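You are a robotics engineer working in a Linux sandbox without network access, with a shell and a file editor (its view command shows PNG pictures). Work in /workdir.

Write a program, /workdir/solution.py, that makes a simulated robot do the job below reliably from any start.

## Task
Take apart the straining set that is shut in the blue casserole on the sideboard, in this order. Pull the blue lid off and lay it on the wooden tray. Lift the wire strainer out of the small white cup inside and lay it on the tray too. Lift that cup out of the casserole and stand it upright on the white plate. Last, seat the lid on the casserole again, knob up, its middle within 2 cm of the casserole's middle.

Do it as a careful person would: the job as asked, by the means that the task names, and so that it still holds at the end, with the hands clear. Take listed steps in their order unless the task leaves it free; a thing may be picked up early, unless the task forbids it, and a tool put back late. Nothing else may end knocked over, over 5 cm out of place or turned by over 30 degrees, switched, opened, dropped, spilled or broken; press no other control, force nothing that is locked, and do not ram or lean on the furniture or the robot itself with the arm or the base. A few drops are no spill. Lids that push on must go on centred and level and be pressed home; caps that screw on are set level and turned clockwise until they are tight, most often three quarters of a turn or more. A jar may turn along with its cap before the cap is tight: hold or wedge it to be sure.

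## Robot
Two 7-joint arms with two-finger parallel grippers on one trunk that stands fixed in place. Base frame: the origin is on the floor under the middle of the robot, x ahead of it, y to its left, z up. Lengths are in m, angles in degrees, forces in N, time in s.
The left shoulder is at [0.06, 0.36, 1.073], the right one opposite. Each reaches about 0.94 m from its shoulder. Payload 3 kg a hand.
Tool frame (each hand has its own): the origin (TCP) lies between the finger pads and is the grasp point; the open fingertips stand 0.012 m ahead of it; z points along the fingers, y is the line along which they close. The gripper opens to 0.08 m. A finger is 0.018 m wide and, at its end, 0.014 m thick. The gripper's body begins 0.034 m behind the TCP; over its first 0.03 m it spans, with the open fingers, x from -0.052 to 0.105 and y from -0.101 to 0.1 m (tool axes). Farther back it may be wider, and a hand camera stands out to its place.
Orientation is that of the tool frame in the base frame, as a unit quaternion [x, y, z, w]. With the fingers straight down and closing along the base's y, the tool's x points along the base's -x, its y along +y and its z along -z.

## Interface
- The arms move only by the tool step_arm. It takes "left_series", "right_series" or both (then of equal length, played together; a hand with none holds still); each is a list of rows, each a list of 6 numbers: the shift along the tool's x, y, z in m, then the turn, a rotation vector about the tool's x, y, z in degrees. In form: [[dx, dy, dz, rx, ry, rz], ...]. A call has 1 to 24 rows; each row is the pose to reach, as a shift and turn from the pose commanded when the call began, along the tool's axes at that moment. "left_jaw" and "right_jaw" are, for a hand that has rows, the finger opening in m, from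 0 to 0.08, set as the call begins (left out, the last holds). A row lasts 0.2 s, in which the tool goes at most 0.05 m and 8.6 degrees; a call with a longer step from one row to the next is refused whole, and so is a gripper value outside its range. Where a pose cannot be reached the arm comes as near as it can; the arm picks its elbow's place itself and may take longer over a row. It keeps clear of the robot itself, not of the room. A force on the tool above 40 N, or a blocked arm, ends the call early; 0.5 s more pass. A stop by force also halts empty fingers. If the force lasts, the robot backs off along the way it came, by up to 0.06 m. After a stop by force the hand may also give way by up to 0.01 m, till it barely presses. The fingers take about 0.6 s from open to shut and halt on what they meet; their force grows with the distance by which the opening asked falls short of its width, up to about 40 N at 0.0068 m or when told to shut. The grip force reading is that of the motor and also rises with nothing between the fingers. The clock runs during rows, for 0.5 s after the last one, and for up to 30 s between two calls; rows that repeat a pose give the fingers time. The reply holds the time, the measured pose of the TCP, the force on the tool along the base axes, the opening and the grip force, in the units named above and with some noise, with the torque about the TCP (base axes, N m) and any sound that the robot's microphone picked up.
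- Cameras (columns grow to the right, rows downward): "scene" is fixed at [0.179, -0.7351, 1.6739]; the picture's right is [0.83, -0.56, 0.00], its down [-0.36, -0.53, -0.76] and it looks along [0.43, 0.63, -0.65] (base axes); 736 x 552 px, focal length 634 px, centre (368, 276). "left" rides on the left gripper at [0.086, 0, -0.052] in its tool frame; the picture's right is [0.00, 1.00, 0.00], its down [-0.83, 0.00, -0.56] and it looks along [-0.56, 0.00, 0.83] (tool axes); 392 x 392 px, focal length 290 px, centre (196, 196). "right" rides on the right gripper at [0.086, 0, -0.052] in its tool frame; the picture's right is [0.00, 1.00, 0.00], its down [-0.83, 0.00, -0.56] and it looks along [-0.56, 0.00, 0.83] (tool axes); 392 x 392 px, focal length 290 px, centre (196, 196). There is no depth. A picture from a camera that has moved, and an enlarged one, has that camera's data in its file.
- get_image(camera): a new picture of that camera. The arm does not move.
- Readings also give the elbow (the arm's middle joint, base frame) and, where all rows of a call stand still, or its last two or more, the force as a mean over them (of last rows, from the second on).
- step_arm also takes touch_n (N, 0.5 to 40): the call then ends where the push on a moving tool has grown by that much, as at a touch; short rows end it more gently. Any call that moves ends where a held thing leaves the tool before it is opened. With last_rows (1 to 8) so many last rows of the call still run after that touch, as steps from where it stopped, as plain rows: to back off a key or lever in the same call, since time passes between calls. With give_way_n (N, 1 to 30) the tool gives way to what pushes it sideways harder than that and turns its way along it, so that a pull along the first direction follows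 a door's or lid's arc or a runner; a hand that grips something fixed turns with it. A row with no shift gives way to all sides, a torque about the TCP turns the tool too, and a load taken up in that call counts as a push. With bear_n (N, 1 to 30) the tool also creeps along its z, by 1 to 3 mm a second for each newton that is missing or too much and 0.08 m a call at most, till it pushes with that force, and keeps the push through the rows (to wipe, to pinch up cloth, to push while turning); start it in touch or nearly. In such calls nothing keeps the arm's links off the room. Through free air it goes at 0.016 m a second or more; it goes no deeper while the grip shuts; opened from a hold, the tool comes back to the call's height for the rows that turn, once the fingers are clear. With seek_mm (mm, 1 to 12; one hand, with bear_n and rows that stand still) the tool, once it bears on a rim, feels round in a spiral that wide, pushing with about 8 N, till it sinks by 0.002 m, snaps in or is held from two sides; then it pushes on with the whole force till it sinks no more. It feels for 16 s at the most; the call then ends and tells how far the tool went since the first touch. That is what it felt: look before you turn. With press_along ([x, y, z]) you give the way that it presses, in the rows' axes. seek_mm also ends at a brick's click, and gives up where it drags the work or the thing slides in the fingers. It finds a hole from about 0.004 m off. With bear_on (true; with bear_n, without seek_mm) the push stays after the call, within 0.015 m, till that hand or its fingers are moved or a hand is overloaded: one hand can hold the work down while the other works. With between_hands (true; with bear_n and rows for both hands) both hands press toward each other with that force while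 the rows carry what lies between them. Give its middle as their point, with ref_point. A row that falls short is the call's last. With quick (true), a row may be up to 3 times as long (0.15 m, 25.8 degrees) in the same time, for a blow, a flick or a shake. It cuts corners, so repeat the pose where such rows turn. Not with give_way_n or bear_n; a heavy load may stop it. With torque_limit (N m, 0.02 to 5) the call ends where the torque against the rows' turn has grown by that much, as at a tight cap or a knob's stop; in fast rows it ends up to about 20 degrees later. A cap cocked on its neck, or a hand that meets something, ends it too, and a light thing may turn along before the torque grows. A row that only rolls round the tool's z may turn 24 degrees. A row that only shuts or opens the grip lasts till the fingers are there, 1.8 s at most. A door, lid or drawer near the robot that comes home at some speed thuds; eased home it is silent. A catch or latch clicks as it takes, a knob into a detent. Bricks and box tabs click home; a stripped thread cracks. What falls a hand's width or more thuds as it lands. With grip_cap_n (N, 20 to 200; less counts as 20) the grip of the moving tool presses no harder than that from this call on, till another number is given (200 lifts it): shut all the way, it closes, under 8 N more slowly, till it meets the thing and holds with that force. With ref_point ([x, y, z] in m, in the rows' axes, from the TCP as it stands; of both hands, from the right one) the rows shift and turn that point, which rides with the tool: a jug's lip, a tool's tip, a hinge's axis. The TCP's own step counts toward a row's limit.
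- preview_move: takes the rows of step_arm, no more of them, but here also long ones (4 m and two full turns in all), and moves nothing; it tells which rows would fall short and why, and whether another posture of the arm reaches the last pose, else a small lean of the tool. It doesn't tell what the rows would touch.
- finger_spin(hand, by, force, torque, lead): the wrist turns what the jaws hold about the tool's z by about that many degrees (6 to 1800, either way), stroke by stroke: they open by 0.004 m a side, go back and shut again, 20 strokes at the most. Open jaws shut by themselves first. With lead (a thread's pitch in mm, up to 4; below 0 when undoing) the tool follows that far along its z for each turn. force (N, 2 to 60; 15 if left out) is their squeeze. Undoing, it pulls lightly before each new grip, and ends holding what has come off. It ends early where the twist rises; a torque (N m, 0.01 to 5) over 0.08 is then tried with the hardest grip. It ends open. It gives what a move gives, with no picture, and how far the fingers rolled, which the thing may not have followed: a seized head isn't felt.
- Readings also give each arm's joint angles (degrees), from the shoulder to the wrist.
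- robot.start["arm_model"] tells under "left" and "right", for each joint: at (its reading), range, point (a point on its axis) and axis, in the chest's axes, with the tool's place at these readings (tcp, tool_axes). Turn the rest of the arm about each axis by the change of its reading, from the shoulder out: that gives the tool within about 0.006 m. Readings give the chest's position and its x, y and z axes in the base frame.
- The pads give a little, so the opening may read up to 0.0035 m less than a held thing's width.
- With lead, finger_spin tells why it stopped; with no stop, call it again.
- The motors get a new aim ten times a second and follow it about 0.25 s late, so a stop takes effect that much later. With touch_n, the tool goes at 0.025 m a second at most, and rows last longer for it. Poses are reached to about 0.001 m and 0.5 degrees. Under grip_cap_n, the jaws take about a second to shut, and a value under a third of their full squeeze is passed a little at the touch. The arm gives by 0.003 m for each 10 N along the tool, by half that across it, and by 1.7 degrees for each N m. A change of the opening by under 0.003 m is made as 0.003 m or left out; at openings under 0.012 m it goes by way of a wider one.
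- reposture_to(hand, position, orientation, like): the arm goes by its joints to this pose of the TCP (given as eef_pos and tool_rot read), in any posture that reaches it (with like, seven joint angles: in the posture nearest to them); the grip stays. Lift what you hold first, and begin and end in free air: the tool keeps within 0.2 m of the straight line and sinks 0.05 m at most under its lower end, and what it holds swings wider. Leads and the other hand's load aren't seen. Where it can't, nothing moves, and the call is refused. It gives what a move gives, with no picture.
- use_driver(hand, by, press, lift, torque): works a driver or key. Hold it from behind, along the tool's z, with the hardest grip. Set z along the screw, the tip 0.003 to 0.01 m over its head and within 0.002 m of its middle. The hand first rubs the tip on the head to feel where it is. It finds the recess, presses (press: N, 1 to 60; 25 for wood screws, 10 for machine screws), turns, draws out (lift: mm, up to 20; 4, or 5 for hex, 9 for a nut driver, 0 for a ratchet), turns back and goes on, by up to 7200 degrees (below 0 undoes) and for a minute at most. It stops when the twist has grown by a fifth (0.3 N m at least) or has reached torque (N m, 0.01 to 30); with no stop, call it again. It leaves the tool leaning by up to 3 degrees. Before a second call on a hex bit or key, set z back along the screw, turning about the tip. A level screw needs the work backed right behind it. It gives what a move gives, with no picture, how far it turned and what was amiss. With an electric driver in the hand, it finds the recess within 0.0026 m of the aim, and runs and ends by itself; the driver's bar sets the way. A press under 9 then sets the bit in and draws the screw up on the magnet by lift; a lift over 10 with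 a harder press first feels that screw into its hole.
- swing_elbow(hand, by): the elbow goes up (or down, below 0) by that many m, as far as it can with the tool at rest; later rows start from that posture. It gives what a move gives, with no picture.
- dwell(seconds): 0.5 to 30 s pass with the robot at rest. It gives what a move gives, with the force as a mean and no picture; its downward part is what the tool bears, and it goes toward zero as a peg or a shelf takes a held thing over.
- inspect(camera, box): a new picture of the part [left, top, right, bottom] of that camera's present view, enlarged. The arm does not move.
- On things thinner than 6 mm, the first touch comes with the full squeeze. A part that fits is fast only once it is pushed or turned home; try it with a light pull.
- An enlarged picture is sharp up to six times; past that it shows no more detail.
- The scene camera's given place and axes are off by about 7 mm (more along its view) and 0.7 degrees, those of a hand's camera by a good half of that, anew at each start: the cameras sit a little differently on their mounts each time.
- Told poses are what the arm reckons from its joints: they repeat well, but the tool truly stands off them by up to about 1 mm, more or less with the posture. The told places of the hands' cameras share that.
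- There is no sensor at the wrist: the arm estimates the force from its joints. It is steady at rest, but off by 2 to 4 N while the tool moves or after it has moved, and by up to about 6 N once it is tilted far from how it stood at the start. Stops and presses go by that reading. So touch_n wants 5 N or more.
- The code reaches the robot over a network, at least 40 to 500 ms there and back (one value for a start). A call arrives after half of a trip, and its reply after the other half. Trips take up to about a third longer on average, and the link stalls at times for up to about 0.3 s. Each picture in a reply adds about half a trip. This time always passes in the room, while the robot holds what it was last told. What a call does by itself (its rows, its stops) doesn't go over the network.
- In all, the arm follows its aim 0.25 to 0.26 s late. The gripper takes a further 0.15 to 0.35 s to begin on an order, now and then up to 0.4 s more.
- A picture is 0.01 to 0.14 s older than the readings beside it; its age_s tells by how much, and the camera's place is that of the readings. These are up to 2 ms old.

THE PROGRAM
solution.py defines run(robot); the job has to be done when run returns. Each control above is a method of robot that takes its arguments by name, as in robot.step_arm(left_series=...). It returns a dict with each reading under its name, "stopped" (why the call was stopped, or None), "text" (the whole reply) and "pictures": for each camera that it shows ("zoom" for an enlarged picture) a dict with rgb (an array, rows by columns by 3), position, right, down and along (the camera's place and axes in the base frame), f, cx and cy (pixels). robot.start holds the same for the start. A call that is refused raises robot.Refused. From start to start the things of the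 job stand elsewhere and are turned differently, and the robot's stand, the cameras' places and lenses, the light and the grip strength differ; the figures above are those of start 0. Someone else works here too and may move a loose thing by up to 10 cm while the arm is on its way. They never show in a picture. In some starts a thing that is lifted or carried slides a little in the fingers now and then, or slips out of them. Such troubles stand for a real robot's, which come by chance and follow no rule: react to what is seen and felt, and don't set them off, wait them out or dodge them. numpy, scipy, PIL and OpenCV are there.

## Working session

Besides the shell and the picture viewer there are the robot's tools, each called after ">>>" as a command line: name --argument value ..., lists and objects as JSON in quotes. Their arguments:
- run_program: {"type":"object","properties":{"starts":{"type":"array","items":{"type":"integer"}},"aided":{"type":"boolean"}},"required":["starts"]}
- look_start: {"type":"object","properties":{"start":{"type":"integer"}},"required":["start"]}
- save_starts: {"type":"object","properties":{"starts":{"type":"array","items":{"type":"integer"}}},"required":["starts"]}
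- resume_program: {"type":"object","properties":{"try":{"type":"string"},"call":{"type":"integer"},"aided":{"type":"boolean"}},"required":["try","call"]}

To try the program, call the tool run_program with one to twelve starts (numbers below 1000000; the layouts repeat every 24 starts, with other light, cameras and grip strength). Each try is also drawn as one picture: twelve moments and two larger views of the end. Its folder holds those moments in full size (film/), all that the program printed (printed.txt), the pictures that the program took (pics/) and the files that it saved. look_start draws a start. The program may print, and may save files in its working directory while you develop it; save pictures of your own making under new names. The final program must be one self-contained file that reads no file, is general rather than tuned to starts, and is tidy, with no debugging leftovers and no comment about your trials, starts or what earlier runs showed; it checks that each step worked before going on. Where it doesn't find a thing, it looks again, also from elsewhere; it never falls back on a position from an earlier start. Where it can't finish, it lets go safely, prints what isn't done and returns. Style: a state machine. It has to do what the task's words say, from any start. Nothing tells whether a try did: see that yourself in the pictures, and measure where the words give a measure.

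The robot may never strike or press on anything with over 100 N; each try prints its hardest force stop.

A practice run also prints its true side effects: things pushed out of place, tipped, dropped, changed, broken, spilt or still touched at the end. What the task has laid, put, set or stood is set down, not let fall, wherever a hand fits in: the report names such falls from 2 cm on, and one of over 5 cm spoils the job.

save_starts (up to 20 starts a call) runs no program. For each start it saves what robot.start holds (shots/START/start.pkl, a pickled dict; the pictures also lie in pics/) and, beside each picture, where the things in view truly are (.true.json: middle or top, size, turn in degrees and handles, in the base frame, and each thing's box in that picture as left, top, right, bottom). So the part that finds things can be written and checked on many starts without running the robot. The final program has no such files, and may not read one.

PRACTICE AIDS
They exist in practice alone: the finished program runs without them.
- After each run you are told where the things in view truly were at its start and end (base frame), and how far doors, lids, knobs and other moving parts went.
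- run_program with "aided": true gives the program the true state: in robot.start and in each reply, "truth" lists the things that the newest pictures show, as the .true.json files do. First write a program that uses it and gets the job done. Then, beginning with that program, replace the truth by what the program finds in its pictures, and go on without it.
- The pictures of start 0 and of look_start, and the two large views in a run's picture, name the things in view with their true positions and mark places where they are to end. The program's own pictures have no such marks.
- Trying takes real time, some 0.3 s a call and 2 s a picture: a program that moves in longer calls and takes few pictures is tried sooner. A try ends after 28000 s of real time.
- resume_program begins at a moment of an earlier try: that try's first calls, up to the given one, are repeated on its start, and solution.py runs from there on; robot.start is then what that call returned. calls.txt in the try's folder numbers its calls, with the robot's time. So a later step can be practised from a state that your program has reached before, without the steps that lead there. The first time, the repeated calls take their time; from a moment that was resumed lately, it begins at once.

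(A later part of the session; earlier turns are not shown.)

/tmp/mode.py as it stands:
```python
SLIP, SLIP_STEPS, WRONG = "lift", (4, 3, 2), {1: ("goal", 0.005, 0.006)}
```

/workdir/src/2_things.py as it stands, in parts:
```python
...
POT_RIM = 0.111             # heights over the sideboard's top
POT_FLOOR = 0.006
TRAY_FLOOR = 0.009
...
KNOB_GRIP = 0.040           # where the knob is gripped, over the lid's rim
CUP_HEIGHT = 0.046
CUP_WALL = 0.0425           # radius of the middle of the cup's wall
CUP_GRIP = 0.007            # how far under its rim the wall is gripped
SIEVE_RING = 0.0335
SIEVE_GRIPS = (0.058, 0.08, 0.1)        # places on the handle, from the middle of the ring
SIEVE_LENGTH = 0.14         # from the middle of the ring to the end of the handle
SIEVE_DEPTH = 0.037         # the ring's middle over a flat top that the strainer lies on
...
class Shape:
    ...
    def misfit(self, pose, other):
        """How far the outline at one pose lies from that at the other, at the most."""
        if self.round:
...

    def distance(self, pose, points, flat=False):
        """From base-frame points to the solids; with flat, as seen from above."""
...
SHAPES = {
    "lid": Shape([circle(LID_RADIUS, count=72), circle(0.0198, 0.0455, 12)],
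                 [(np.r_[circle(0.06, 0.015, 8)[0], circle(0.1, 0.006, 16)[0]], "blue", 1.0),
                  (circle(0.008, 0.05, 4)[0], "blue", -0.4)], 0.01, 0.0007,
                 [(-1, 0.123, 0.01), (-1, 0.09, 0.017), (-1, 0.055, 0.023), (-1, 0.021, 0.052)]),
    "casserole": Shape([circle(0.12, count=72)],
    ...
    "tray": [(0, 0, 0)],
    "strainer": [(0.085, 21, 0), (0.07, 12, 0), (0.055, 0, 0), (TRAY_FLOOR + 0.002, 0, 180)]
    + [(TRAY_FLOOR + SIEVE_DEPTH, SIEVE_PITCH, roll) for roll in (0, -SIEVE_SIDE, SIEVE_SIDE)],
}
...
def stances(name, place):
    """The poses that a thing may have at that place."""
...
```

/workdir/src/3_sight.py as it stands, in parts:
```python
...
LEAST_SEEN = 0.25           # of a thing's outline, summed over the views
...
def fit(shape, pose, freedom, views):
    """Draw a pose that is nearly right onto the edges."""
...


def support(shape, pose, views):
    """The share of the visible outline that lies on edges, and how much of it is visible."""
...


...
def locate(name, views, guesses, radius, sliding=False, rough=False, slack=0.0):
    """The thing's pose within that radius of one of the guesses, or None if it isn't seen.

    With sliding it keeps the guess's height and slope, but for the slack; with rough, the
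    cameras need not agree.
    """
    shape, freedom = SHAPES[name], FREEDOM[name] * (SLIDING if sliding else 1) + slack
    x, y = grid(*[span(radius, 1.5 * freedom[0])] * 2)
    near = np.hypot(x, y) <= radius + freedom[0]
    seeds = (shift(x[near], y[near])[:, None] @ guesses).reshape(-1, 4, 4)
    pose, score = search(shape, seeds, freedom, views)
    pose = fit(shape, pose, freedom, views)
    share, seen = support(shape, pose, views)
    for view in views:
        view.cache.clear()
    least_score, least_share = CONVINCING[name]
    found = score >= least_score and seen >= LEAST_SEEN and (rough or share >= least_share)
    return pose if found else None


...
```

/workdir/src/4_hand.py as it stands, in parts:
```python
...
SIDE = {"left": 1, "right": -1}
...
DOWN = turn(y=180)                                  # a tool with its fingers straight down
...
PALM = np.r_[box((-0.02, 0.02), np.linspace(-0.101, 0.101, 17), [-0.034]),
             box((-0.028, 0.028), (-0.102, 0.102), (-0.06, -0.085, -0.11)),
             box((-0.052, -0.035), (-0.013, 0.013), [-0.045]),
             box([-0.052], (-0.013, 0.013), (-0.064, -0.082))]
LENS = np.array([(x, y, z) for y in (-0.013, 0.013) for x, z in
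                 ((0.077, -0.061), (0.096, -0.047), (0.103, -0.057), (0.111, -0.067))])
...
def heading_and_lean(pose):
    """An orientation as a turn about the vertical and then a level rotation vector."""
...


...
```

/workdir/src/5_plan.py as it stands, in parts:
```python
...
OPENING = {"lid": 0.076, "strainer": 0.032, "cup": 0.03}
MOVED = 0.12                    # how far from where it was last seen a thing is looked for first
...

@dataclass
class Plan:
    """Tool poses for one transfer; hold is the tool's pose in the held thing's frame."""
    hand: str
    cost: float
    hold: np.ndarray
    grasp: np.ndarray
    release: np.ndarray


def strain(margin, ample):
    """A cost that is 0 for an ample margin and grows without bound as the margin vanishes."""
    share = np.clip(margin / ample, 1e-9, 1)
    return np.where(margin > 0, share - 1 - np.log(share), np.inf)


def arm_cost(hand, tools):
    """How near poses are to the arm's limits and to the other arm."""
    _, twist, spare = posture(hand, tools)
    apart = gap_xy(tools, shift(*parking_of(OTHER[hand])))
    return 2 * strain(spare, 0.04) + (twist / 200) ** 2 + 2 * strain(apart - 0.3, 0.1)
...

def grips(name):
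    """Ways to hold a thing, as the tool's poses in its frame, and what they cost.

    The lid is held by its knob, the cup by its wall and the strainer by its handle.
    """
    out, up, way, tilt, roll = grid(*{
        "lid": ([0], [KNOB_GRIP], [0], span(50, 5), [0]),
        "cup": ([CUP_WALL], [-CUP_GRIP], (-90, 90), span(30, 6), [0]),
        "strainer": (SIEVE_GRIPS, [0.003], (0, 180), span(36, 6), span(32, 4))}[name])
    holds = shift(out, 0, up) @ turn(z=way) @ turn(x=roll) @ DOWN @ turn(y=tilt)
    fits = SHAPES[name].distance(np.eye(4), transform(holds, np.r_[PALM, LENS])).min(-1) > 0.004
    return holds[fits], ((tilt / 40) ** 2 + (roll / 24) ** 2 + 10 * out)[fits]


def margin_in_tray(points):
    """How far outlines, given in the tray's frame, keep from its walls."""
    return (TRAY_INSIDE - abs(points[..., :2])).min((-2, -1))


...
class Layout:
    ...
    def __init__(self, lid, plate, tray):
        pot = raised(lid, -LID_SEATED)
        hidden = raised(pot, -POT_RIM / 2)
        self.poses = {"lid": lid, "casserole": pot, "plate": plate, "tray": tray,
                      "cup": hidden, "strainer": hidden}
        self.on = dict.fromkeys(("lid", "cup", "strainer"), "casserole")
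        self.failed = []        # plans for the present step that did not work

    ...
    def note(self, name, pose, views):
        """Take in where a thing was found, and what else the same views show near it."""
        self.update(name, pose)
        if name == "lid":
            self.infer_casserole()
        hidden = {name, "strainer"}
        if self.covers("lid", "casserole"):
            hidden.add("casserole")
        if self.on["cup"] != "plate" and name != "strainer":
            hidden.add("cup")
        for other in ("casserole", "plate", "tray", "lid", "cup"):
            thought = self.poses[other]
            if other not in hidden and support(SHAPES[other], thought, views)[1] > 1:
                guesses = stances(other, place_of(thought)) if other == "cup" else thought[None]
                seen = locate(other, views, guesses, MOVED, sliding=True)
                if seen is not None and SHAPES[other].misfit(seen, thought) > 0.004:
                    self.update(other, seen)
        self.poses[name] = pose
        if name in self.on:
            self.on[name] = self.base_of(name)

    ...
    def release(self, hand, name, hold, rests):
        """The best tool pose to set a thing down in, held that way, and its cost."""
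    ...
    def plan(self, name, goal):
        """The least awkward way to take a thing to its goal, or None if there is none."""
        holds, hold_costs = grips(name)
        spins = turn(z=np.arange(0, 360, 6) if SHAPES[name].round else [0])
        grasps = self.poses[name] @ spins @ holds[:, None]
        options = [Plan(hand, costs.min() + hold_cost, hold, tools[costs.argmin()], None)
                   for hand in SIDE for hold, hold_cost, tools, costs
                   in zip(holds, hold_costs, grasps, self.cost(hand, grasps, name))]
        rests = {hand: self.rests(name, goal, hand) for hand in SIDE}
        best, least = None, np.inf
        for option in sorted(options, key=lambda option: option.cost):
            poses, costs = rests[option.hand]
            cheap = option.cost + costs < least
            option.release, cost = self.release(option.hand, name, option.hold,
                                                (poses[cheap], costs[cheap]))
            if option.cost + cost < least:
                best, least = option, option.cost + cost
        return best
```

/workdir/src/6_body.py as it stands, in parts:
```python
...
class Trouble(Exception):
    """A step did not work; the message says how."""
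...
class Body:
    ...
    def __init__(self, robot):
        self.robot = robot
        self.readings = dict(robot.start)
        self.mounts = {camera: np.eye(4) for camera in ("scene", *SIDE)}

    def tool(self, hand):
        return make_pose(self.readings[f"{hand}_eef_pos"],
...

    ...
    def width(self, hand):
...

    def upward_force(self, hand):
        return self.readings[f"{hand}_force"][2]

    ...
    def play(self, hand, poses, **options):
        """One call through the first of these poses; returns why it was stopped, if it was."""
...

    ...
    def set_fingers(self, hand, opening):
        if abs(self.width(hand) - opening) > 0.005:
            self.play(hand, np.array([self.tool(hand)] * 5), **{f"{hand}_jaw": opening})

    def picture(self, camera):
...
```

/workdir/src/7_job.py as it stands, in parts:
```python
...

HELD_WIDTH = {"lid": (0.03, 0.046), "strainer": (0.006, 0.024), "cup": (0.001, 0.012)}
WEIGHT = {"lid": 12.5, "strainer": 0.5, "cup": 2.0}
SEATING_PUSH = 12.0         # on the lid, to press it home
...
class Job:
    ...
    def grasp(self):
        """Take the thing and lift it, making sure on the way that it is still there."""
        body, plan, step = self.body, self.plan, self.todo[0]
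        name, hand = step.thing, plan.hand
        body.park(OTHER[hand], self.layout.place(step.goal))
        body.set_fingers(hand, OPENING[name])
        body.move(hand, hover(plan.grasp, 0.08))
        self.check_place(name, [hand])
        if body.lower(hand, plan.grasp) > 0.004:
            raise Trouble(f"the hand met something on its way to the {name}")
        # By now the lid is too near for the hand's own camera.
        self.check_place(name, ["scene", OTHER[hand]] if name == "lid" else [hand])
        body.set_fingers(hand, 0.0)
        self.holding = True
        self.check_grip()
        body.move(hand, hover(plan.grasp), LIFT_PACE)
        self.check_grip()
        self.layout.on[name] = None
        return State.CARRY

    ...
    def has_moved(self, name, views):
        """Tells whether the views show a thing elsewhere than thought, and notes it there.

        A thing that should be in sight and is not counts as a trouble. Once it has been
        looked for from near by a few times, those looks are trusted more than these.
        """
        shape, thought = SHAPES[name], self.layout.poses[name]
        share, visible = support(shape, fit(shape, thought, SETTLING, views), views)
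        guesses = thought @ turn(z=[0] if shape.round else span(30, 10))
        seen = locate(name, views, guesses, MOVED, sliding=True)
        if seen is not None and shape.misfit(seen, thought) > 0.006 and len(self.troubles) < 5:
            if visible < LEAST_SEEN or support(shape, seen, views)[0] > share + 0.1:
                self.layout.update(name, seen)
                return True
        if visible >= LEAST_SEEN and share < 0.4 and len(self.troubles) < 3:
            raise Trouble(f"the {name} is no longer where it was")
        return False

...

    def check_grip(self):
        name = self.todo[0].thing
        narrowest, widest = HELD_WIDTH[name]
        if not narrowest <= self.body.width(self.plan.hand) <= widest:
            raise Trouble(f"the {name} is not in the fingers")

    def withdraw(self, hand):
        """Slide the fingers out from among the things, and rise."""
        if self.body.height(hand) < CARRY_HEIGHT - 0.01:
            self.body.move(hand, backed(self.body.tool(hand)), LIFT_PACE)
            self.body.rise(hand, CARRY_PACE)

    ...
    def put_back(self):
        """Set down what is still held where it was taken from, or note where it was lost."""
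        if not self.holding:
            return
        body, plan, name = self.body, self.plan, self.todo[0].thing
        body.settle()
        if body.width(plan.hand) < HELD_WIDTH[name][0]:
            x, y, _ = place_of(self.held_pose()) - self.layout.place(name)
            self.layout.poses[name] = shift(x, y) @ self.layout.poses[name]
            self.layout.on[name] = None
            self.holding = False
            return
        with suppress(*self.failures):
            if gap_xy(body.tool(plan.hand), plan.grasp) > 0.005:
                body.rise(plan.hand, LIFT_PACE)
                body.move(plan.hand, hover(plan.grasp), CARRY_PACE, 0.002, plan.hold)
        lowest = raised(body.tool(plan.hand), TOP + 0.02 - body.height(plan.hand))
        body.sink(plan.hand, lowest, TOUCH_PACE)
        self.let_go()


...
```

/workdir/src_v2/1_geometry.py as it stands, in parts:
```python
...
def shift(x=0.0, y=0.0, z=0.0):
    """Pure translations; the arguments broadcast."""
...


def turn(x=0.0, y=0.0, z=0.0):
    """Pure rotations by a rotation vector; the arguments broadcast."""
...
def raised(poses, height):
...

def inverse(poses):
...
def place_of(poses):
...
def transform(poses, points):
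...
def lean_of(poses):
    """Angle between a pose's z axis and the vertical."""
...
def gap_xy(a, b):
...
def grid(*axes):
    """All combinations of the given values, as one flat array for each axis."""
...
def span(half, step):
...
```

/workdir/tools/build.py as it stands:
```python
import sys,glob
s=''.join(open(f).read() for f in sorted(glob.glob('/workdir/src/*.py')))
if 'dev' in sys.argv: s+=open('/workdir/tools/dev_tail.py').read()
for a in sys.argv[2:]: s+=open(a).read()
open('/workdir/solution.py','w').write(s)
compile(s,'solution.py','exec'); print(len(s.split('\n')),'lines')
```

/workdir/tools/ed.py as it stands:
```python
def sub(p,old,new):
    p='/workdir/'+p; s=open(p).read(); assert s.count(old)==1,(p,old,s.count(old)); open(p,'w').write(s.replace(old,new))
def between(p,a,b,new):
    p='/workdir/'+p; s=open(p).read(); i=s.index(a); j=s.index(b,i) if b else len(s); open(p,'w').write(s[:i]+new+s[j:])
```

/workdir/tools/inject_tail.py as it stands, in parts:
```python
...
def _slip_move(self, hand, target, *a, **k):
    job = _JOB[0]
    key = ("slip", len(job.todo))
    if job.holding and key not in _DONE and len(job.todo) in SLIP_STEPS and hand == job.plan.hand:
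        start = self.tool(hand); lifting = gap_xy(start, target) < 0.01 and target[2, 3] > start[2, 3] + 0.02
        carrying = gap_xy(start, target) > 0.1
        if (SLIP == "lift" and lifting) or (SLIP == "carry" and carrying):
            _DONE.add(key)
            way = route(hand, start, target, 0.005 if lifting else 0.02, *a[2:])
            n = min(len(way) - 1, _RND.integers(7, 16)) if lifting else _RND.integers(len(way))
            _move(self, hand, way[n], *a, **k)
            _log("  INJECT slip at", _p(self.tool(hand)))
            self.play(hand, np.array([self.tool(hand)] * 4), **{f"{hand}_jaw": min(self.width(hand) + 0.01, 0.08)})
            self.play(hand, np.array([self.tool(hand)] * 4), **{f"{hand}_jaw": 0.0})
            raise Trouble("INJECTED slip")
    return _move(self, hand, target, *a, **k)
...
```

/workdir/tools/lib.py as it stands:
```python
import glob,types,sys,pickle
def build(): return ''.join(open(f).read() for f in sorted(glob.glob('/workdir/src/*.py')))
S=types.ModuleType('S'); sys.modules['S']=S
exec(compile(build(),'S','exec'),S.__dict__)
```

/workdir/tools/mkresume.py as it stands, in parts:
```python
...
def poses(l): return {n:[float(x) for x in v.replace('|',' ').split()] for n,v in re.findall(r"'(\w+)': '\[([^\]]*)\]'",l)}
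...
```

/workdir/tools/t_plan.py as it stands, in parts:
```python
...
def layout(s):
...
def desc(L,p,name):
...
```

```bash
cd /workdir && cp -r src src_v3 && python3 - <<'EOF'
import sys; sys.path.insert(0,'tools')
from ed import sub, between
# things
sub('src/2_things.py','''SIEVE_RING = 0.0335
''','''SIEVE_RING = 0.0335
SIEVE_WALL = 0.0325         # radius of the middle of the bowl's wall, just under the ring
''')
sub('src/2_things.py','''    "strainer": [(0.085, 21, 0), (0.07, 12, 0), (0.055, 0, 0), (TRAY_FLOOR + 0.002, 0, 180)]
''','''    "strainer": [(0.085, 21, 0), (0.07, 12, 0), (0.055, 0, 0), (TRAY_FLOOR + 0.002, 0, 0)]
''')
# sight
sub('src/3_sight.py','''    pose = fit(shape, pose, freedom, views)
    share, seen = support(shape, pose, views)
''','''    pose = fit(shape, pose, freedom, views)
    if lean_of(pose) > 90:      # a flat outline looks the same from either side
        pose = pose @ turn(x=180)
    share, seen = support(shape, pose, views)
''')
# plan
between('src/5_plan.py','@dataclass\nclass Plan','def strain','''@dataclass
class Part:
    """A part by which a thing can be held, with the ways to hold it and what they cost."""
    holds: np.ndarray       # poses of the tool in the thing's frame
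    costs: np.ndarray
    widths: tuple           # the least and the most that the shut fingers may then read


@dataclass
class Plan:
    """Tool poses for one transfer, with the hold and the widths of the part that is held."""
    hand: str
    cost: float
    hold: np.ndarray
    widths: tuple
    grasp: np.ndarray
    release: np.ndarray = None


''')
between('src/5_plan.py','def grips(name)','def margin_in_tray','''def part(name, places, ways, tilts, rolls, widths, cost=0.0):
    """Holds at these places on a thing; ways turn the fingers about the place's z axis."""
    index, way, tilt, roll = grid(range(len(places)), ways, tilts, rolls)
    holds = places[index] @ turn(z=way) @ turn(x=roll) @ DOWN @ turn(y=tilt)
    costs = cost + (tilt / 40) ** 2 + (roll / 24) ** 2 + 10 * gap_xy(holds, np.eye(4))
    fits = SHAPES[name].distance(np.eye(4), transform(holds, np.r_[PALM, LENS])).min(-1) > 0.004
    return Part(holds[fits], costs[fits], widths)


# The lid is held by its knob and the cup by its wall. The strainer is held by its handle,
# or by the wall of its bowl where the handle is hard to get at.
PARTS = {
    "lid": [part("lid", shift(z=[KNOB_GRIP]), [0], span(50, 5), [0], (0.03, 0.046))],
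    "cup": [part("cup", shift([CUP_WALL], 0, -CUP_GRIP), (-90, 90), span(30, 6), [0],
                 (0.002, 0.012))],
    "strainer": [part("strainer", shift(SIEVE_GRIPS, 0, 0.003), (0, 180), span(36, 6),
                      span(32, 4), (0.01, 0.024)),
                 part("strainer", turn(z=np.r_[45:136:15, 225:316:15]) @ shift(SIEVE_WALL),
                      (-90, 90), span(36, 9), span(18, 6), (0.002, 0.012), cost=5.0)],
}


''')
sub('src/5_plan.py','''        hidden = raised(pot, -POT_RIM / 2)
''','''        hidden = raised(pot, POT_FLOOR + CUP_HEIGHT - POT_RIM)
''')
sub('src/5_plan.py','''                guesses = stances(other, place_of(thought)) if other == "cup" else thought[None]
                seen = locate(other, views, guesses, MOVED, sliding=True)
''','''                seen = locate(other, views, thought[None], MOVED, sliding=True)
''')
between('src/5_plan.py','        holds, hold_costs = grips(name)','        rests = {hand','''        spins = turn(z=np.arange(0, 360, 6) if SHAPES[name].round else [0])
        options = []
        for hand, held in product(SIDE, PARTS[name]):
            grasps = self.poses[name] @ spins @ held.holds[:, None]
            costs = self.cost(hand, grasps, name) + held.costs[:, None]
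            options += [Plan(hand, cost.min(), hold, held.widths, tools[cost.argmin()])
                        for hold, tools, cost in zip(held.holds, grasps, costs)]
''')
# body
sub('src/6_body.py','''        self.mounts = {camera: np.eye(4) for camera in ("scene", *SIDE)}
''','''        self.mounts = {camera: np.eye(4) for camera in ("scene", *SIDE)}
        self.asked = {hand: self.width(hand) for hand in SIDE}      # of the fingers
''')
sub('src/6_body.py','''        if abs(self.width(hand) - opening) > 0.005:
            self.play(hand, np.array([self.tool(hand)] * 5), **{f"{hand}_jaw": opening})
''','''        if max(abs(self.width(hand) - opening), abs(self.asked[hand] - opening)) > 0.005:
            self.play(hand, np.array([self.tool(hand)] * 5), **{f"{hand}_jaw": opening})
            self.asked[hand] = opening
''')
sub('src/6_body.py','''    def upward_force''','''    def is_empty(self, hand):
        """Whether shut fingers have nothing between them."""
        return self.width(hand) < 0.001

    def upward_force''')
# job
sub('src/7_job.py','''HELD_WIDTH = {"lid": (0.03, 0.046), "strainer": (0.006, 0.024), "cup": (0.001, 0.012)}
''','')
sub('src/7_job.py','''        self.holding = True
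        self.check_grip()
''','''        if not plan.widths[0] <= body.width(hand) <= plan.widths[1]:
            body.set_fingers(hand, OPENING[name])
            raise Trouble(f"the fingers did not shut well on the {name}")
        self.holding = True
''')
between('src/7_job.py','    def check_grip','    def withdraw','''    def check_grip(self):
        if self.body.is_empty(self.plan.hand):
            raise Trouble(f"the {self.todo[0].thing} is not in the fingers")

''')
sub('src/7_job.py','if body.width(plan.hand) < HELD_WIDTH[name][0]:','if body.is_empty(plan.hand):')
sub('src/7_job.py','''        if seen is not None and shape.misfit(seen, thought) > 0.006 and len(self.troubles) < 5:
''','''        blur = 0.006 / np.sqrt(np.clip(visible, LEAST_SEEN, 1))
        if seen is not None and shape.misfit(seen, thought) > blur and len(self.troubles) < 5:
''')
EOF
cat > tools/t_sieve.py <<'EOF'
"""plans for strainer poses in the casserole"""
import sys; sys.path.insert(0,'/workdir/tools')
from t_plan import *
POSES={'nominal':shift(.04,-.045,.9065)@turn(z=180)@turn(y=21.5)@turn(x=-3),
 'slid':shift(.024,-.046,.903)@turn(z=173)@turn(y=24)@turn(x=-5),
 'incup':shift(0,-.045,.876)@turn(z=100)@turn(y=1),
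 'floor':shift(.05,.045,.863)@turn(z=185)@turn(y=13),
 'floor2':shift(-.06,.03,.863)@turn(z=10)@turn(y=13),
 'side':shift(.05,.045,.863)@turn(z=185)@turn(y=13)@turn(x=77),
 'side2':shift(.05,.02,.863)@turn(z=175)@turn(y=13)@turn(x=-77),
 'lean':shift(.045,.04,.861)@turn(z=230)@turn(y=-12)}
for s in [int(a) for a in sys.argv[1:] if a.isdigit()] or range(24):
    L,F=layout(s); p=L.plan('lid','tray'); L.poses['lid']=p.release@inverse(p.hold); L.on['lid']='tray'
    L.poses['cup']=F@shift(0,-.045,.872); o='%2d'%s
    for k,P in POSES.items():
        if any(a in POSES for a in sys.argv) and k not in sys.argv: continue
        L.poses['strainer']=F@P; t0=time.time(); p=L.plan('strainer','tray')
        o+=' | %s '%k+('NONE' if p is None else '%s%s %.1f'%(p.hand[0],'H' if p.widths[0]>.005 else 'R',p.cost))+' %.0fs'%(time.time()-t0)
    print(o,flush=True)
print(resource.getrusage(0).ru_maxrss/1e3,'MB')
EOF
(timeout 550 python3 tools/t_sieve.py $(seq 0 11) > /tmp/a.txt & timeout 550 python3 tools/t_sieve.py $(seq 12 23) > /tmp/b.txt; wait); cat /tmp/a.txt /tmp/b.txt
```

```text
 0 | nominal rR 5.7 1s | slid rR 6.0 1s | incup rH 4.6 1s | floor NONE 0s | floor2 NONE 0s | side NONE 0s | side2 NONE 0s | lean rH 11.0 1s
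 1 | nominal rH 3.0 1s | slid rR 6.0 1s | incup rH 4.3 1s | floor NONE 0s | floor2 NONE 0s | side NONE 0s | side2 NONE 0s | lean rH 11.1 1s
 2 | nominal rR 5.7 1s | slid rR 5.9 1s | incup rH 3.6 0s | floor NONE 0s | floor2 NONE 0s | side NONE 0s | side2 NONE 0s | lean rH 11.1 0s
 3 | nominal rH 3.0 1s | slid rR 6.0 1s | incup rH 3.5 1s | floor NONE 0s | floor2 NONE 0s | side NONE 0s | side2 NONE 1s | lean rH 11.1 1s
 4 | nominal rH 2.4 1s | slid rR 5.9 1s | incup rH 3.3 1s | floor NONE 0s | floor2 NONE 0s | side NONE 0s | side2 NONE 0s | lean rH 11.3 1s
 5 | nominal rH 3.1 2s | slid rR 6.0 1s | incup rH 3.8 2s | floor NONE 0s | floor2 NONE 1s | side NONE 0s | side2 NONE 1s | lean rH 11.6 1s
 6 | nominal rR 5.7 1s | slid rR 5.9 1s | incup rH 3.8 1s | floor NONE 0s | floor2 NONE 0s | side NONE 0s | side2 NONE 0s | lean rH 11.3 1s
 7 | nominal rH 2.4 1s | slid rR 5.9 1s | incup rH 3.7 1s | floor NONE 0s | floor2 NONE 0s | side NONE 0s | side2 NONE 0s | lean rH 11.4 1s
 8 | nominal rH 2.3 1s | slid rR 5.9 1s | incup rH 3.5 1s | floor NONE 0s | floor2 NONE 0s | side NONE 0s | side2 NONE 0s | lean rH 11.3 1s
 9 | nominal rH 2.3 1s | slid rR 5.9 1s | incup rH 3.7 1s | floor NONE 0s | floor2 NONE 0s | side NONE 0s | side2 NONE 0s | lean rH 11.4 1s
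10 | nominal rH 3.0 1s | slid rR 5.9 1s | incup rH 3.7 1s | floor NONE 0s | floor2 NONE 0s | side NONE 0s | side2 NONE 0s | lean rH 11.4 1s
11 | nominal rR 5.7 1s | slid rR 5.9 1s | incup rH 3.8 1s | floor NONE 0s | floor2 NONE 0s | side NONE 0s | side2 NONE 0s | lean rH 11.1 1s
247.456 MB
12 | nominal rH 3.0 1s | slid rR 6.0 1s | incup rH 4.0 1s | floor NONE 0s | floor2 NONE 0s | side NONE 0s | side2 NONE 1s | lean rH 11.3 1s
13 | nominal rH 2.3 1s | slid rR 5.9 1s | incup rH 3.7 1s | floor NONE 0s | floor2 NONE 0s | side NONE 0s | side2 NONE 0s | lean rH 11.4 1s
14 | nominal rH 2.3 1s | slid rR 5.9 1s | incup rH 3.4 1s | floor NONE 0s | floor2 NONE 0s | side NONE 0s | side2 NONE 0s | lean rH 11.1 1s
15 | nominal rR 5.7 1s | slid rR 5.9 1s | incup rH 4.1 1s | floor NONE 0s | floor2 NONE 0s | side NONE 0s | side2 NONE 0s | lean rH 11.3 1s
16 | nominal rH 2.5 1s | slid rR 5.9 1s | incup rH 3.8 1s | floor NONE 0s | floor2 NONE 0s | side NONE 0s | side2 NONE 1s | lean rH 11.1 1s
17 | nominal rH 3.0 1s | slid rR 5.9 1s | incup rH 3.4 1s | floor NONE 0s | floor2 NONE 0s | side NONE 0s | side2 NONE 0s | lean rH 11.1 1s
18 | nominal rH 3.0 1s | slid rR 5.9 1s | incup rH 3.7 1s | floor NONE 0s | floor2 NONE 0s | side NONE 0s | side2 NONE 1s | lean rH 11.1 1s
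19 | nominal rR 5.7 2s | slid rR 5.9 1s | incup rH 3.8 1s | floor NONE 0s | floor2 NONE 0s | side NONE 0s | side2 NONE 0s | lean rH 11.0 1s
20 | nominal rR 5.7 12s | slid rR 5.9 7s | incup rH 3.7 1s | floor NONE 0s | floor2 NONE 0s | side NONE 0s | side2 NONE 0s | lean rH 11.0 1s
21 | nominal rH 3.1 2s | slid rR 6.0 1s | incup rH 3.7 1s | floor NONE 0s | floor2 NONE 0s | side NONE 0s | side2 NONE 0s | lean rH 11.5 1s
22 | nominal rH 2.3 1s | slid rR 5.9 1s | incup rH 3.7 1s | floor NONE 0s | floor2 NONE 0s | side NONE 0s | side2 NONE 0s | lean rH 11.4 1s
23 | nominal rR 5.6 1s | slid rR 5.9 1s | incup rH 3.8 1s | floor NONE 0s | floor2 NONE 0s | side NONE 0s | side2 NONE 0s | lean rH 11.3 1s
247.628 MB
```

```bash
cd /workdir && python3 - <<'EOF'
import sys; sys.path.insert(0,'tools')
from ed import sub, between
between('src/5_plan.py','def part(name','def margin_in_tray','''def part(name, places, tilts, rolls, widths, cost=0.0):
    """Holds at these places on a thing, with the fingers closing along each place's y axis."""
    index, way, tilt, roll = grid(range(len(places)), (0, 180), tilts, rolls)
    holds = places[index] @ turn(x=roll) @ turn(z=way) @ DOWN @ turn(y=tilt)
    costs = cost + (tilt / 40) ** 2 + (roll / 24) ** 2 + 10 * gap_xy(holds, np.eye(4))
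    fits = SHAPES[name].distance(np.eye(4), transform(holds, np.r_[PALM, LENS])).min(-1) > 0.004
    return Part(holds[fits], costs[fits], widths)


# The lid is held by its knob and the cup by its wall. The strainer is held by its handle,
# or by the wall of its bowl where the handle is hard to get at.
PARTS = {
    "lid": [part("lid", shift(z=[KNOB_GRIP]), span(50, 5), [0], (0.03, 0.046))],
    "cup": [part("cup", shift(0, [CUP_WALL], -CUP_GRIP), span(30, 6), [0], (0.002, 0.012))],
    "strainer": [part("strainer", shift(SIEVE_GRIPS, 0, 0.003), span(36, 6), span(32, 4),
                      (0.01, 0.024)),
                 part("strainer", turn(z=np.r_[-60:61:15, 120:241:15]) @ shift(y=SIEVE_WALL),
                      span(45, 9), range(-48, 13, 6), (0.002, 0.012), cost=5.0)],
}


''')
EOF
cat > tools/t_floor.py <<'EOF'
"""coverage for random strainer poses on the casserole's floor"""
import sys; sys.path.insert(0,'/workdir/tools')
from t_plan import *
rnd=np.random.default_rng(int(sys.argv[1])); roll=float(sys.argv[2]); res=[]
for s in range(0,24,3):
    L,F=layout(s); p=L.plan('lid','tray'); L.poses['lid']=p.release@inverse(p.hold); L.on['lid']='tray'
    L.poses['cup']=F@shift(0,-.045,.872); n=0
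    while n<4:
        P=shift(*rnd.uniform(-.09,.09,2),.863)@turn(z=rnd.uniform(0,360))@turn(y=13)@turn(x=roll*rnd.choice([-1,1]))
        pts=transform(P,SHAPES['strainer'].points)
        if np.hypot(*pts[:,:2].T).max()>.112 or np.hypot(pts[:,0],pts[:,1]+.045).min()<.046 or np.hypot(P[0,3],P[1,3]+.045)<.06: continue
        n+=1; L.poses['strainer']=F@P; t0=time.time(); p=L.plan('strainer','tray')
        print(s,np.round(P[:2,3],3),'%4.0f'%heading_and_lean(P)[0],'NONE' if p is None else '%s %s hold %s z %s'%('H' if p.widths[0]>.005 else 'R',desc(L,p,'strainer')[:52],np.round(p.hold[:2,3],3),np.round(p.hold[:3,2],2)),'%.0fs'%(time.time()-t0),flush=True)
EOF
(timeout 550 python3 tools/t_floor.py 1 0 > /tmp/a.txt & timeout 550 python3 tools/t_floor.py 2 77 > /tmp/b.txt; wait); cat /tmp/a.txt; grep -c NONE /tmp/b.txt; grep -v NONE /tmp/b.txt
```

```text
0 [0.022 0.05 ]  221 NONE 1s
0 [0.049 0.052]  -87 NONE 1s
0 [0.019 0.055]  227 NONE 1s
0 [0.032 0.04 ]  207 R right 20.2 [ln 31 tw  -79 sp  80 b  2 f  1 rm  22] [ hold [0.008 0.031] z [-0.27  0.18 -0.95] 1s
3 [-0.024  0.066]  -31 NONE 1s
3 [0.059 0.021]  184 NONE 1s
3 [-0.021  0.069]  236 NONE 1s
3 [-0.006  0.07 ]  239 NONE 1s
6 [-0.056  0.018]   32 NONE 1s
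6 [0.049 0.034]  193 NONE 1s
6 [-0.059  0.016]    2 NONE 1s
6 [-0.067  0.004]   24 NONE 1s
9 [-0.066  0.001]   13 NONE 1s
9 [0.005 0.039]  227 R right 15.9 [ln 23 tw  -84 sp  55 b  3 f  9 rm  33] [ hold [0.    0.032] z [-0.16  0.1  -0.98] 1s
9 [0.006 0.06 ]  -47 NONE 1s
9 [-0.066  0.013]   41 NONE 1s
12 [-0.054  0.044]    6 NONE 1s
12 [0.017 0.068]  219 NONE 1s
12 [-0.047  0.041]    5 NONE 1s
12 [-0.013  0.068]  -39 NONE 1s
15 [-0.027  0.034]  -18 R right 15.8 [ln 32 tw -101 sp  31 b  3 f  2 rm  42] [ hold [-0.    -0.032] z [-0.31 -0.1  -0.95] 1s
15 [0.044 0.024]  167 NONE 1s
15 [0.037 0.048]  213 NONE 1s
15 [-0.021  0.033]  -21 R right 12.1 [ln 11 tw  -87 sp  39 b  4 f  2 rm  34] [ hold [ 0.016 -0.028] z [ 0.05 -0.09 -0.99] 1s
18 [-0.014  0.075]  -28 NONE 1s
18 [-0.039  0.05 ]  -28 NONE 1s
18 [-0.037  0.067]  -12 NONE 1s
18 [0.05  0.026]  158 NONE 1s
21 [0.031 0.046]  206 NONE 1s
21 [-0.033  0.052]  249 NONE 1s
21 [-0.011  0.054]  -49 NONE 1s
21 [-0.033  0.058]   -6 NONE 1s
16
0 [-0.051 -0.008]   43 R right 18.5 [ln 29 tw   -6 sp  89 b  3 f  2 rm  76] [ hold [-0.016  0.028] z [-0.06 -0.8  -0.6 ] 5s
3 [-0.073  0.008]   33 R right 13.4 [ln 44 tw    1 sp  44 b  4 f  4 rm  19] [ hold [-0.008  0.031] z [-0.15 -0.62 -0.77] 4s
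3 [-0.044  0.052]  -11 R right 14.7 [ln 38 tw -131 sp   3 b 10 f 17 rm  -7] [ hold [0.008 0.031] z [-0.19 -0.72 -0.67] 6s
6 [-0.024  0.018]  -18 R right 19.9 [ln 20 tw  -54 sp  15 b  3 f 11 rm 116] [ hold [-0.028  0.016] z [ 0.23 -0.81 -0.54] 3s
6 [-0.045  0.021]    3 R right 12.6 [ln 30 tw    7 sp  11 b  8 f 15 rm 129] [ hold [-0.023  0.023] z [-0.17 -0.83 -0.53] 4s
6 [0.027 0.065]  -74 R right 14.7 [ln 36 tw -142 sp  56 b  4 f  6 rm  84] [ hold [-0.008  0.031] z [ 0.02 -0.68 -0.73] 8s
6 [0.052 0.01 ]  172 R right 11.5 [ln 30 tw   17 sp  65 b  8 f 11 rm 131] [ hold [-0.023 -0.023] z [-0.17  0.83 -0.53] 3s
9 [-0.05 -0.01]   33 R right 20.0 [ln 28 tw -115 sp   8 b  3 f  2 rm  36] [ hold [0.028 0.016] z [ 0.1  -0.76 -0.65] 3s
9 [0.05  0.038]  190 R right 14.2 [ln 34 tw -169 sp  51 b  6 f  2 rm  35] [ hold [-0.023 -0.023] z [-0.21  0.79 -0.57] 10s
9 [0.046 0.006]  179 R right 14.5 [ln 33 tw -136 sp  44 b  3 f  7 rm  63] [ hold [-0.028 -0.016] z [-0.1   0.76 -0.65] 4s
12 [-0.024  0.063]  -41 R right 18.6 [ln 34 tw -135 sp   4 b  4 f  4 rm  -9] [ hold [-0.016  0.028] z [-0.1  -0.74 -0.66] 5s
12 [-0.005  0.075]  233 R right 16.9 [ln 62 tw   17 sp  63 b  3 f  8 rm  22] [ hold [-0.    -0.032] z [-0.59  0.48 -0.65] 13s
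18 [-0.062 -0.005]    5 R right 17.1 [ln 30 tw   20 sp  12 b  4 f  4 rm  79] [ hold [-0.023  0.023] z [-0.17 -0.83 -0.53] 2s
21 [-0.037  0.062]  -15 R right 11.7 [ln 32 tw -121 sp  15 b  9 f 11 rm  88] [ hold [0.008 0.031] z [-0.04 -0.75 -0.66] 10s
21 [0.056 0.001]  164 R right 13.5 [ln 33 tw -174 sp  31 b  5 f  8 rm 150] [ hold [-0.023 -0.023] z [-0.08  0.75 -0.65] 3s
21 [-0.001  0.039]  246 R right 10.6 [ln 33 tw   30 sp  44 b  6 f 19 rm  93] [ hold [-0.028 -0.016] z [ 0.06  0.71 -0.7 ] 2s
```

```bash
cd /workdir && python3 - <<'EOF'
import sys; sys.path.insert(0,'tools')
from ed import sub
sub('tools/inject_tail.py','_RND.integers(7, 16)','_RND.integers(9, 13)')
EOF
echo 'SLIP, SLIP_STEPS, WRONG = "lift", (3, 2), {}' > /tmp/mode.py; python3 tools/build.py dev tools/inject_tail.py /tmp/mode.py
```

```text
1572 lines
```

>>> run_program --starts '[13,14,15,16,17]' --aided true

```text
start 13: the program ran to its end; ended at 464 s after 274 calls; force stops 0; side effects: none; picture: runs/014_start13/film.png
truly, at the start (base frame, m): casserole lid middle [0.61, -0.224, 0.954], turned -90.0 degrees; wooden tray middle [0.614, -0.691, 0.851], turned -33.0 degrees; white plate middle [0.529, 0.214, 0.83], turned 95.0 degrees; casserole middle [0.61, -0.224, 0.876], turned -90.0 degrees
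truly, at the end (base frame, m): casserole lid middle [0.609, -0.225, 0.954], turned -98.0 degrees; wooden tray middle [0.614, -0.691, 0.851], turned -33.0 degrees; tea strainer middle [0.501, -0.556, 0.853], turned -114.0 degrees; ramekin middle [0.528, 0.211, 0.847], turned 116.0 degrees; white plate middle [0.529, 0.214, 0.83], turned 95.0 degrees; casserole middle [0.61, -0.224, 0.876], turned -90.0 degrees
Done.
3 troubles

start 14: the program ran to its end; ended at 583 s after 248 calls; force stops 0; side effects: tea strainer was let fall 5 cm into its place; picture: runs/014_start14/film.png
truly, at the start (base frame, m): casserole lid middle [0.701, -0.07, 0.954], turned -90.0 degrees; wooden tray middle [0.667, -0.678, 0.851], turned 179.0 degrees; white plate middle [0.686, 0.271, 0.83], turned 68.0 degrees; casserole middle [0.701, -0.07, 0.876], turned -90.0 degrees
truly, at the end (base frame, m): casserole lid middle [0.598, -0.677, 0.859], turned -145.0 degrees; wooden tray middle [0.667, -0.678, 0.851], turned 179.0 degrees; tea strainer middle [0.664, -0.06, 0.888], turned -80.0 degrees; ramekin middle [0.656, -0.07, 0.849], turned -90.0 degrees; white plate middle [0.686, 0.271, 0.83], turned 68.0 degrees; casserole middle [0.701, -0.07, 0.876], turned -90.0 degrees
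Not done: lay the strainer on the tray; stand the cup on the plate; seat the lid on the casserole. Last trouble: no hand has room or reach to lay the strainer on the tray.
8 troubles

start 15: the program ran to its end; ended at 488 s after 262 calls; force stops 0; side effects: none; picture: runs/014_start15/film.png
truly, at the start (base frame, m): casserole lid middle [0.56, -0.078, 0.954], turned -90.0 degrees; wooden tray middle [0.57, -0.589, 0.851], turned 47.0 degrees; white plate middle [0.52, 0.192, 0.83], turned -90.0 degrees; casserole middle [0.56, -0.078, 0.876], turned -90.0 degrees
truly, at the end (base frame, m): casserole lid middle [0.559, -0.079, 0.954], turned -91.0 degrees; wooden tray middle [0.57, -0.589, 0.851], turned 47.0 degrees; tea strainer middle [0.45, -0.718, 0.853], turned -33.0 degrees; ramekin middle [0.517, 0.189, 0.847], turned 145.0 degrees; white plate middle [0.52, 0.192, 0.83], turned -90.0 degrees; casserole middle [0.56, -0.078, 0.876], turned -90.0 degrees
Done.
2 troubles

start 16: the program ran to its end; ended at 590 s after 319 calls; force stops 0; side effects: tea strainer was let fall 2 cm into its place; picture: runs/014_start16/film.png
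truly, at the start (base frame, m): casserole lid middle [0.56, -0.117, 0.954], turned -90.0 degrees; wooden tray middle [0.55, -0.64, 0.851], turned -3.0 degrees; white plate middle [0.625, 0.239, 0.83], turned -180.0 degrees; casserole middle [0.56, -0.117, 0.876], turned -90.0 degrees
truly, at the end (base frame, m): casserole lid middle [0.558, -0.116, 0.954], turned -87.0 degrees; wooden tray middle [0.55, -0.64, 0.851], turned -3.0 degrees; ramekin middle [0.62, 0.238, 0.847], turned 134.0 degrees; white plate middle [0.625, 0.239, 0.83], turned -180.0 degrees; casserole middle [0.559, -0.116, 0.876], turned -90.0 degrees
Done.
5 troubles

start 17: the program ran to its end; ended at 374 s after 224 calls; force stops 0; side effects: ramekin was dropped, not set down; picture: runs/014_start17/film.png
truly, at the start (base frame, m): casserole lid middle [0.684, -0.07, 0.954], turned -90.0 degrees; wooden tray middle [0.757, -0.551, 0.851], turned -128.0 degrees; white plate middle [0.696, 0.282, 0.83], turned 32.0 degrees; casserole middle [0.684, -0.07, 0.876], turned -90.0 degrees
truly, at the end (base frame, m): casserole lid middle [0.734, -0.583, 0.859], turned -132.0 degrees; wooden tray middle [0.757, -0.551, 0.851], turned -128.0 degrees; tea strainer middle [0.836, -0.403, 0.853], turned 148.0 degrees; ramekin middle [0.7, -0.087, 0.849], turned -89.0 degrees; white plate middle [0.696, 0.282, 0.83], turned 32.0 degrees; casserole middle [0.684, -0.07, 0.876], turned -90.0 degrees
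Not done: stand the cup on the plate; seat the lid on the casserole. Last trouble: no hand has room or reach to stand the cup on the plate.
9 troubles
```

```bash
cd /workdir; python3 tools/rep.py 014
```

```text
014_start13 t=459 MB 353.888 cpu 48.369656474 | low: strainer:35 0.58/0.63 strainer:42 0.68/0.62 | held: CAR lid 1,-1,-3 tilt 1 SET lid 1,-1,-3 tilt 0
     t=112 GRASP strainer>tray: 'INJECTED slip')
     t=228 GRASP cup>plate: 'met something on its way to cup')
     t=262 GRASP cup>plate: 'INJECTED slip')
014_start14 t=571 MB 488.572 cpu 156.127297328 | low: strainer:34 0.68/0.95 strainer:35 0.67/0.65 | held:
     t=132 GRASP strainer>tray: 'INJECTED slip')
     t=164 LOOK strainer>tray: 'no has room or reach to lay strainer on tray')
     t=323 LOOK strainer>tray: 'no has room or reach to lay strainer on tray')
     t=391 LOOK strainer>tray: 'no has room or reach to lay strainer on tray')
     t=418 LOOK strainer>tray: 'no has room or reach to lay strainer on tray')
     t=488 LOOK strainer>tray: 'no has room or reach to lay strainer on tray')
     t=514 LOOK strainer>tray: 'no has room or reach to lay strainer on tray')
     t=543 LOOK strainer>tray: 'no has room or reach to lay strainer on tray')
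014_start15 t=482 MB 295.68 cpu 51.97909342 | low: cup:56 0.69/0.33 | held: CAR cup -3,-1,-3 tilt 4 SET cup -2,-1,-4 tilt 3
     t=131 GRASP strainer>tray: 'INJECTED slip')
     t=263 GRASP cup>plate: 'INJECTED slip')
014_start16 t=584 MB 351.916 cpu 66.343056687 | low: strainer:35 0.48/0.38 cup:63 0.64/0.29 cup:69 0.15/0.27 cup:75 0.00/0.27 | held: CAR cup -2,-1,-4 tilt 6 SET cup -3,0,-3 tilt 5
     t=122 GRASP strainer>tray: 'INJECTED slip')
     t=175 GRASP strainer>tray: 'fingers did not shut well on strainer')
     t=308 GRASP cup>plate: 'INJECTED slip')
     t=351 GRASP cup>plate: 'cup is no longer where it was')
     t=391 GRASP cup>plate: 'cup is no longer where it was')
014_start17 t=369 MB 351.868 cpu 44.474861286 | low: | held:
     t=111 GRASP strainer>tray: 'INJECTED slip')
     t=222 GRASP cup>plate: 'INJECTED slip')
     t=265 GRASP cup>plate: 'met something on its way to cup')
     t=284 LOOK cup>plate: 'no has room or reach to stand cup on plate')
     t=298 LOOK cup>plate: 'no has room or reach to stand cup on plate')
     t=312 LOOK cup>plate: 'no has room or reach to stand cup on plate')
     t=326 LOOK cup>plate: 'no has room or reach to stand cup on plate')
     t=341 LOOK cup>plate: 'no has room or reach to stand cup on plate')
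     t=355 LOOK cup>plate: 'no has room or reach to stand cup on plate')
```

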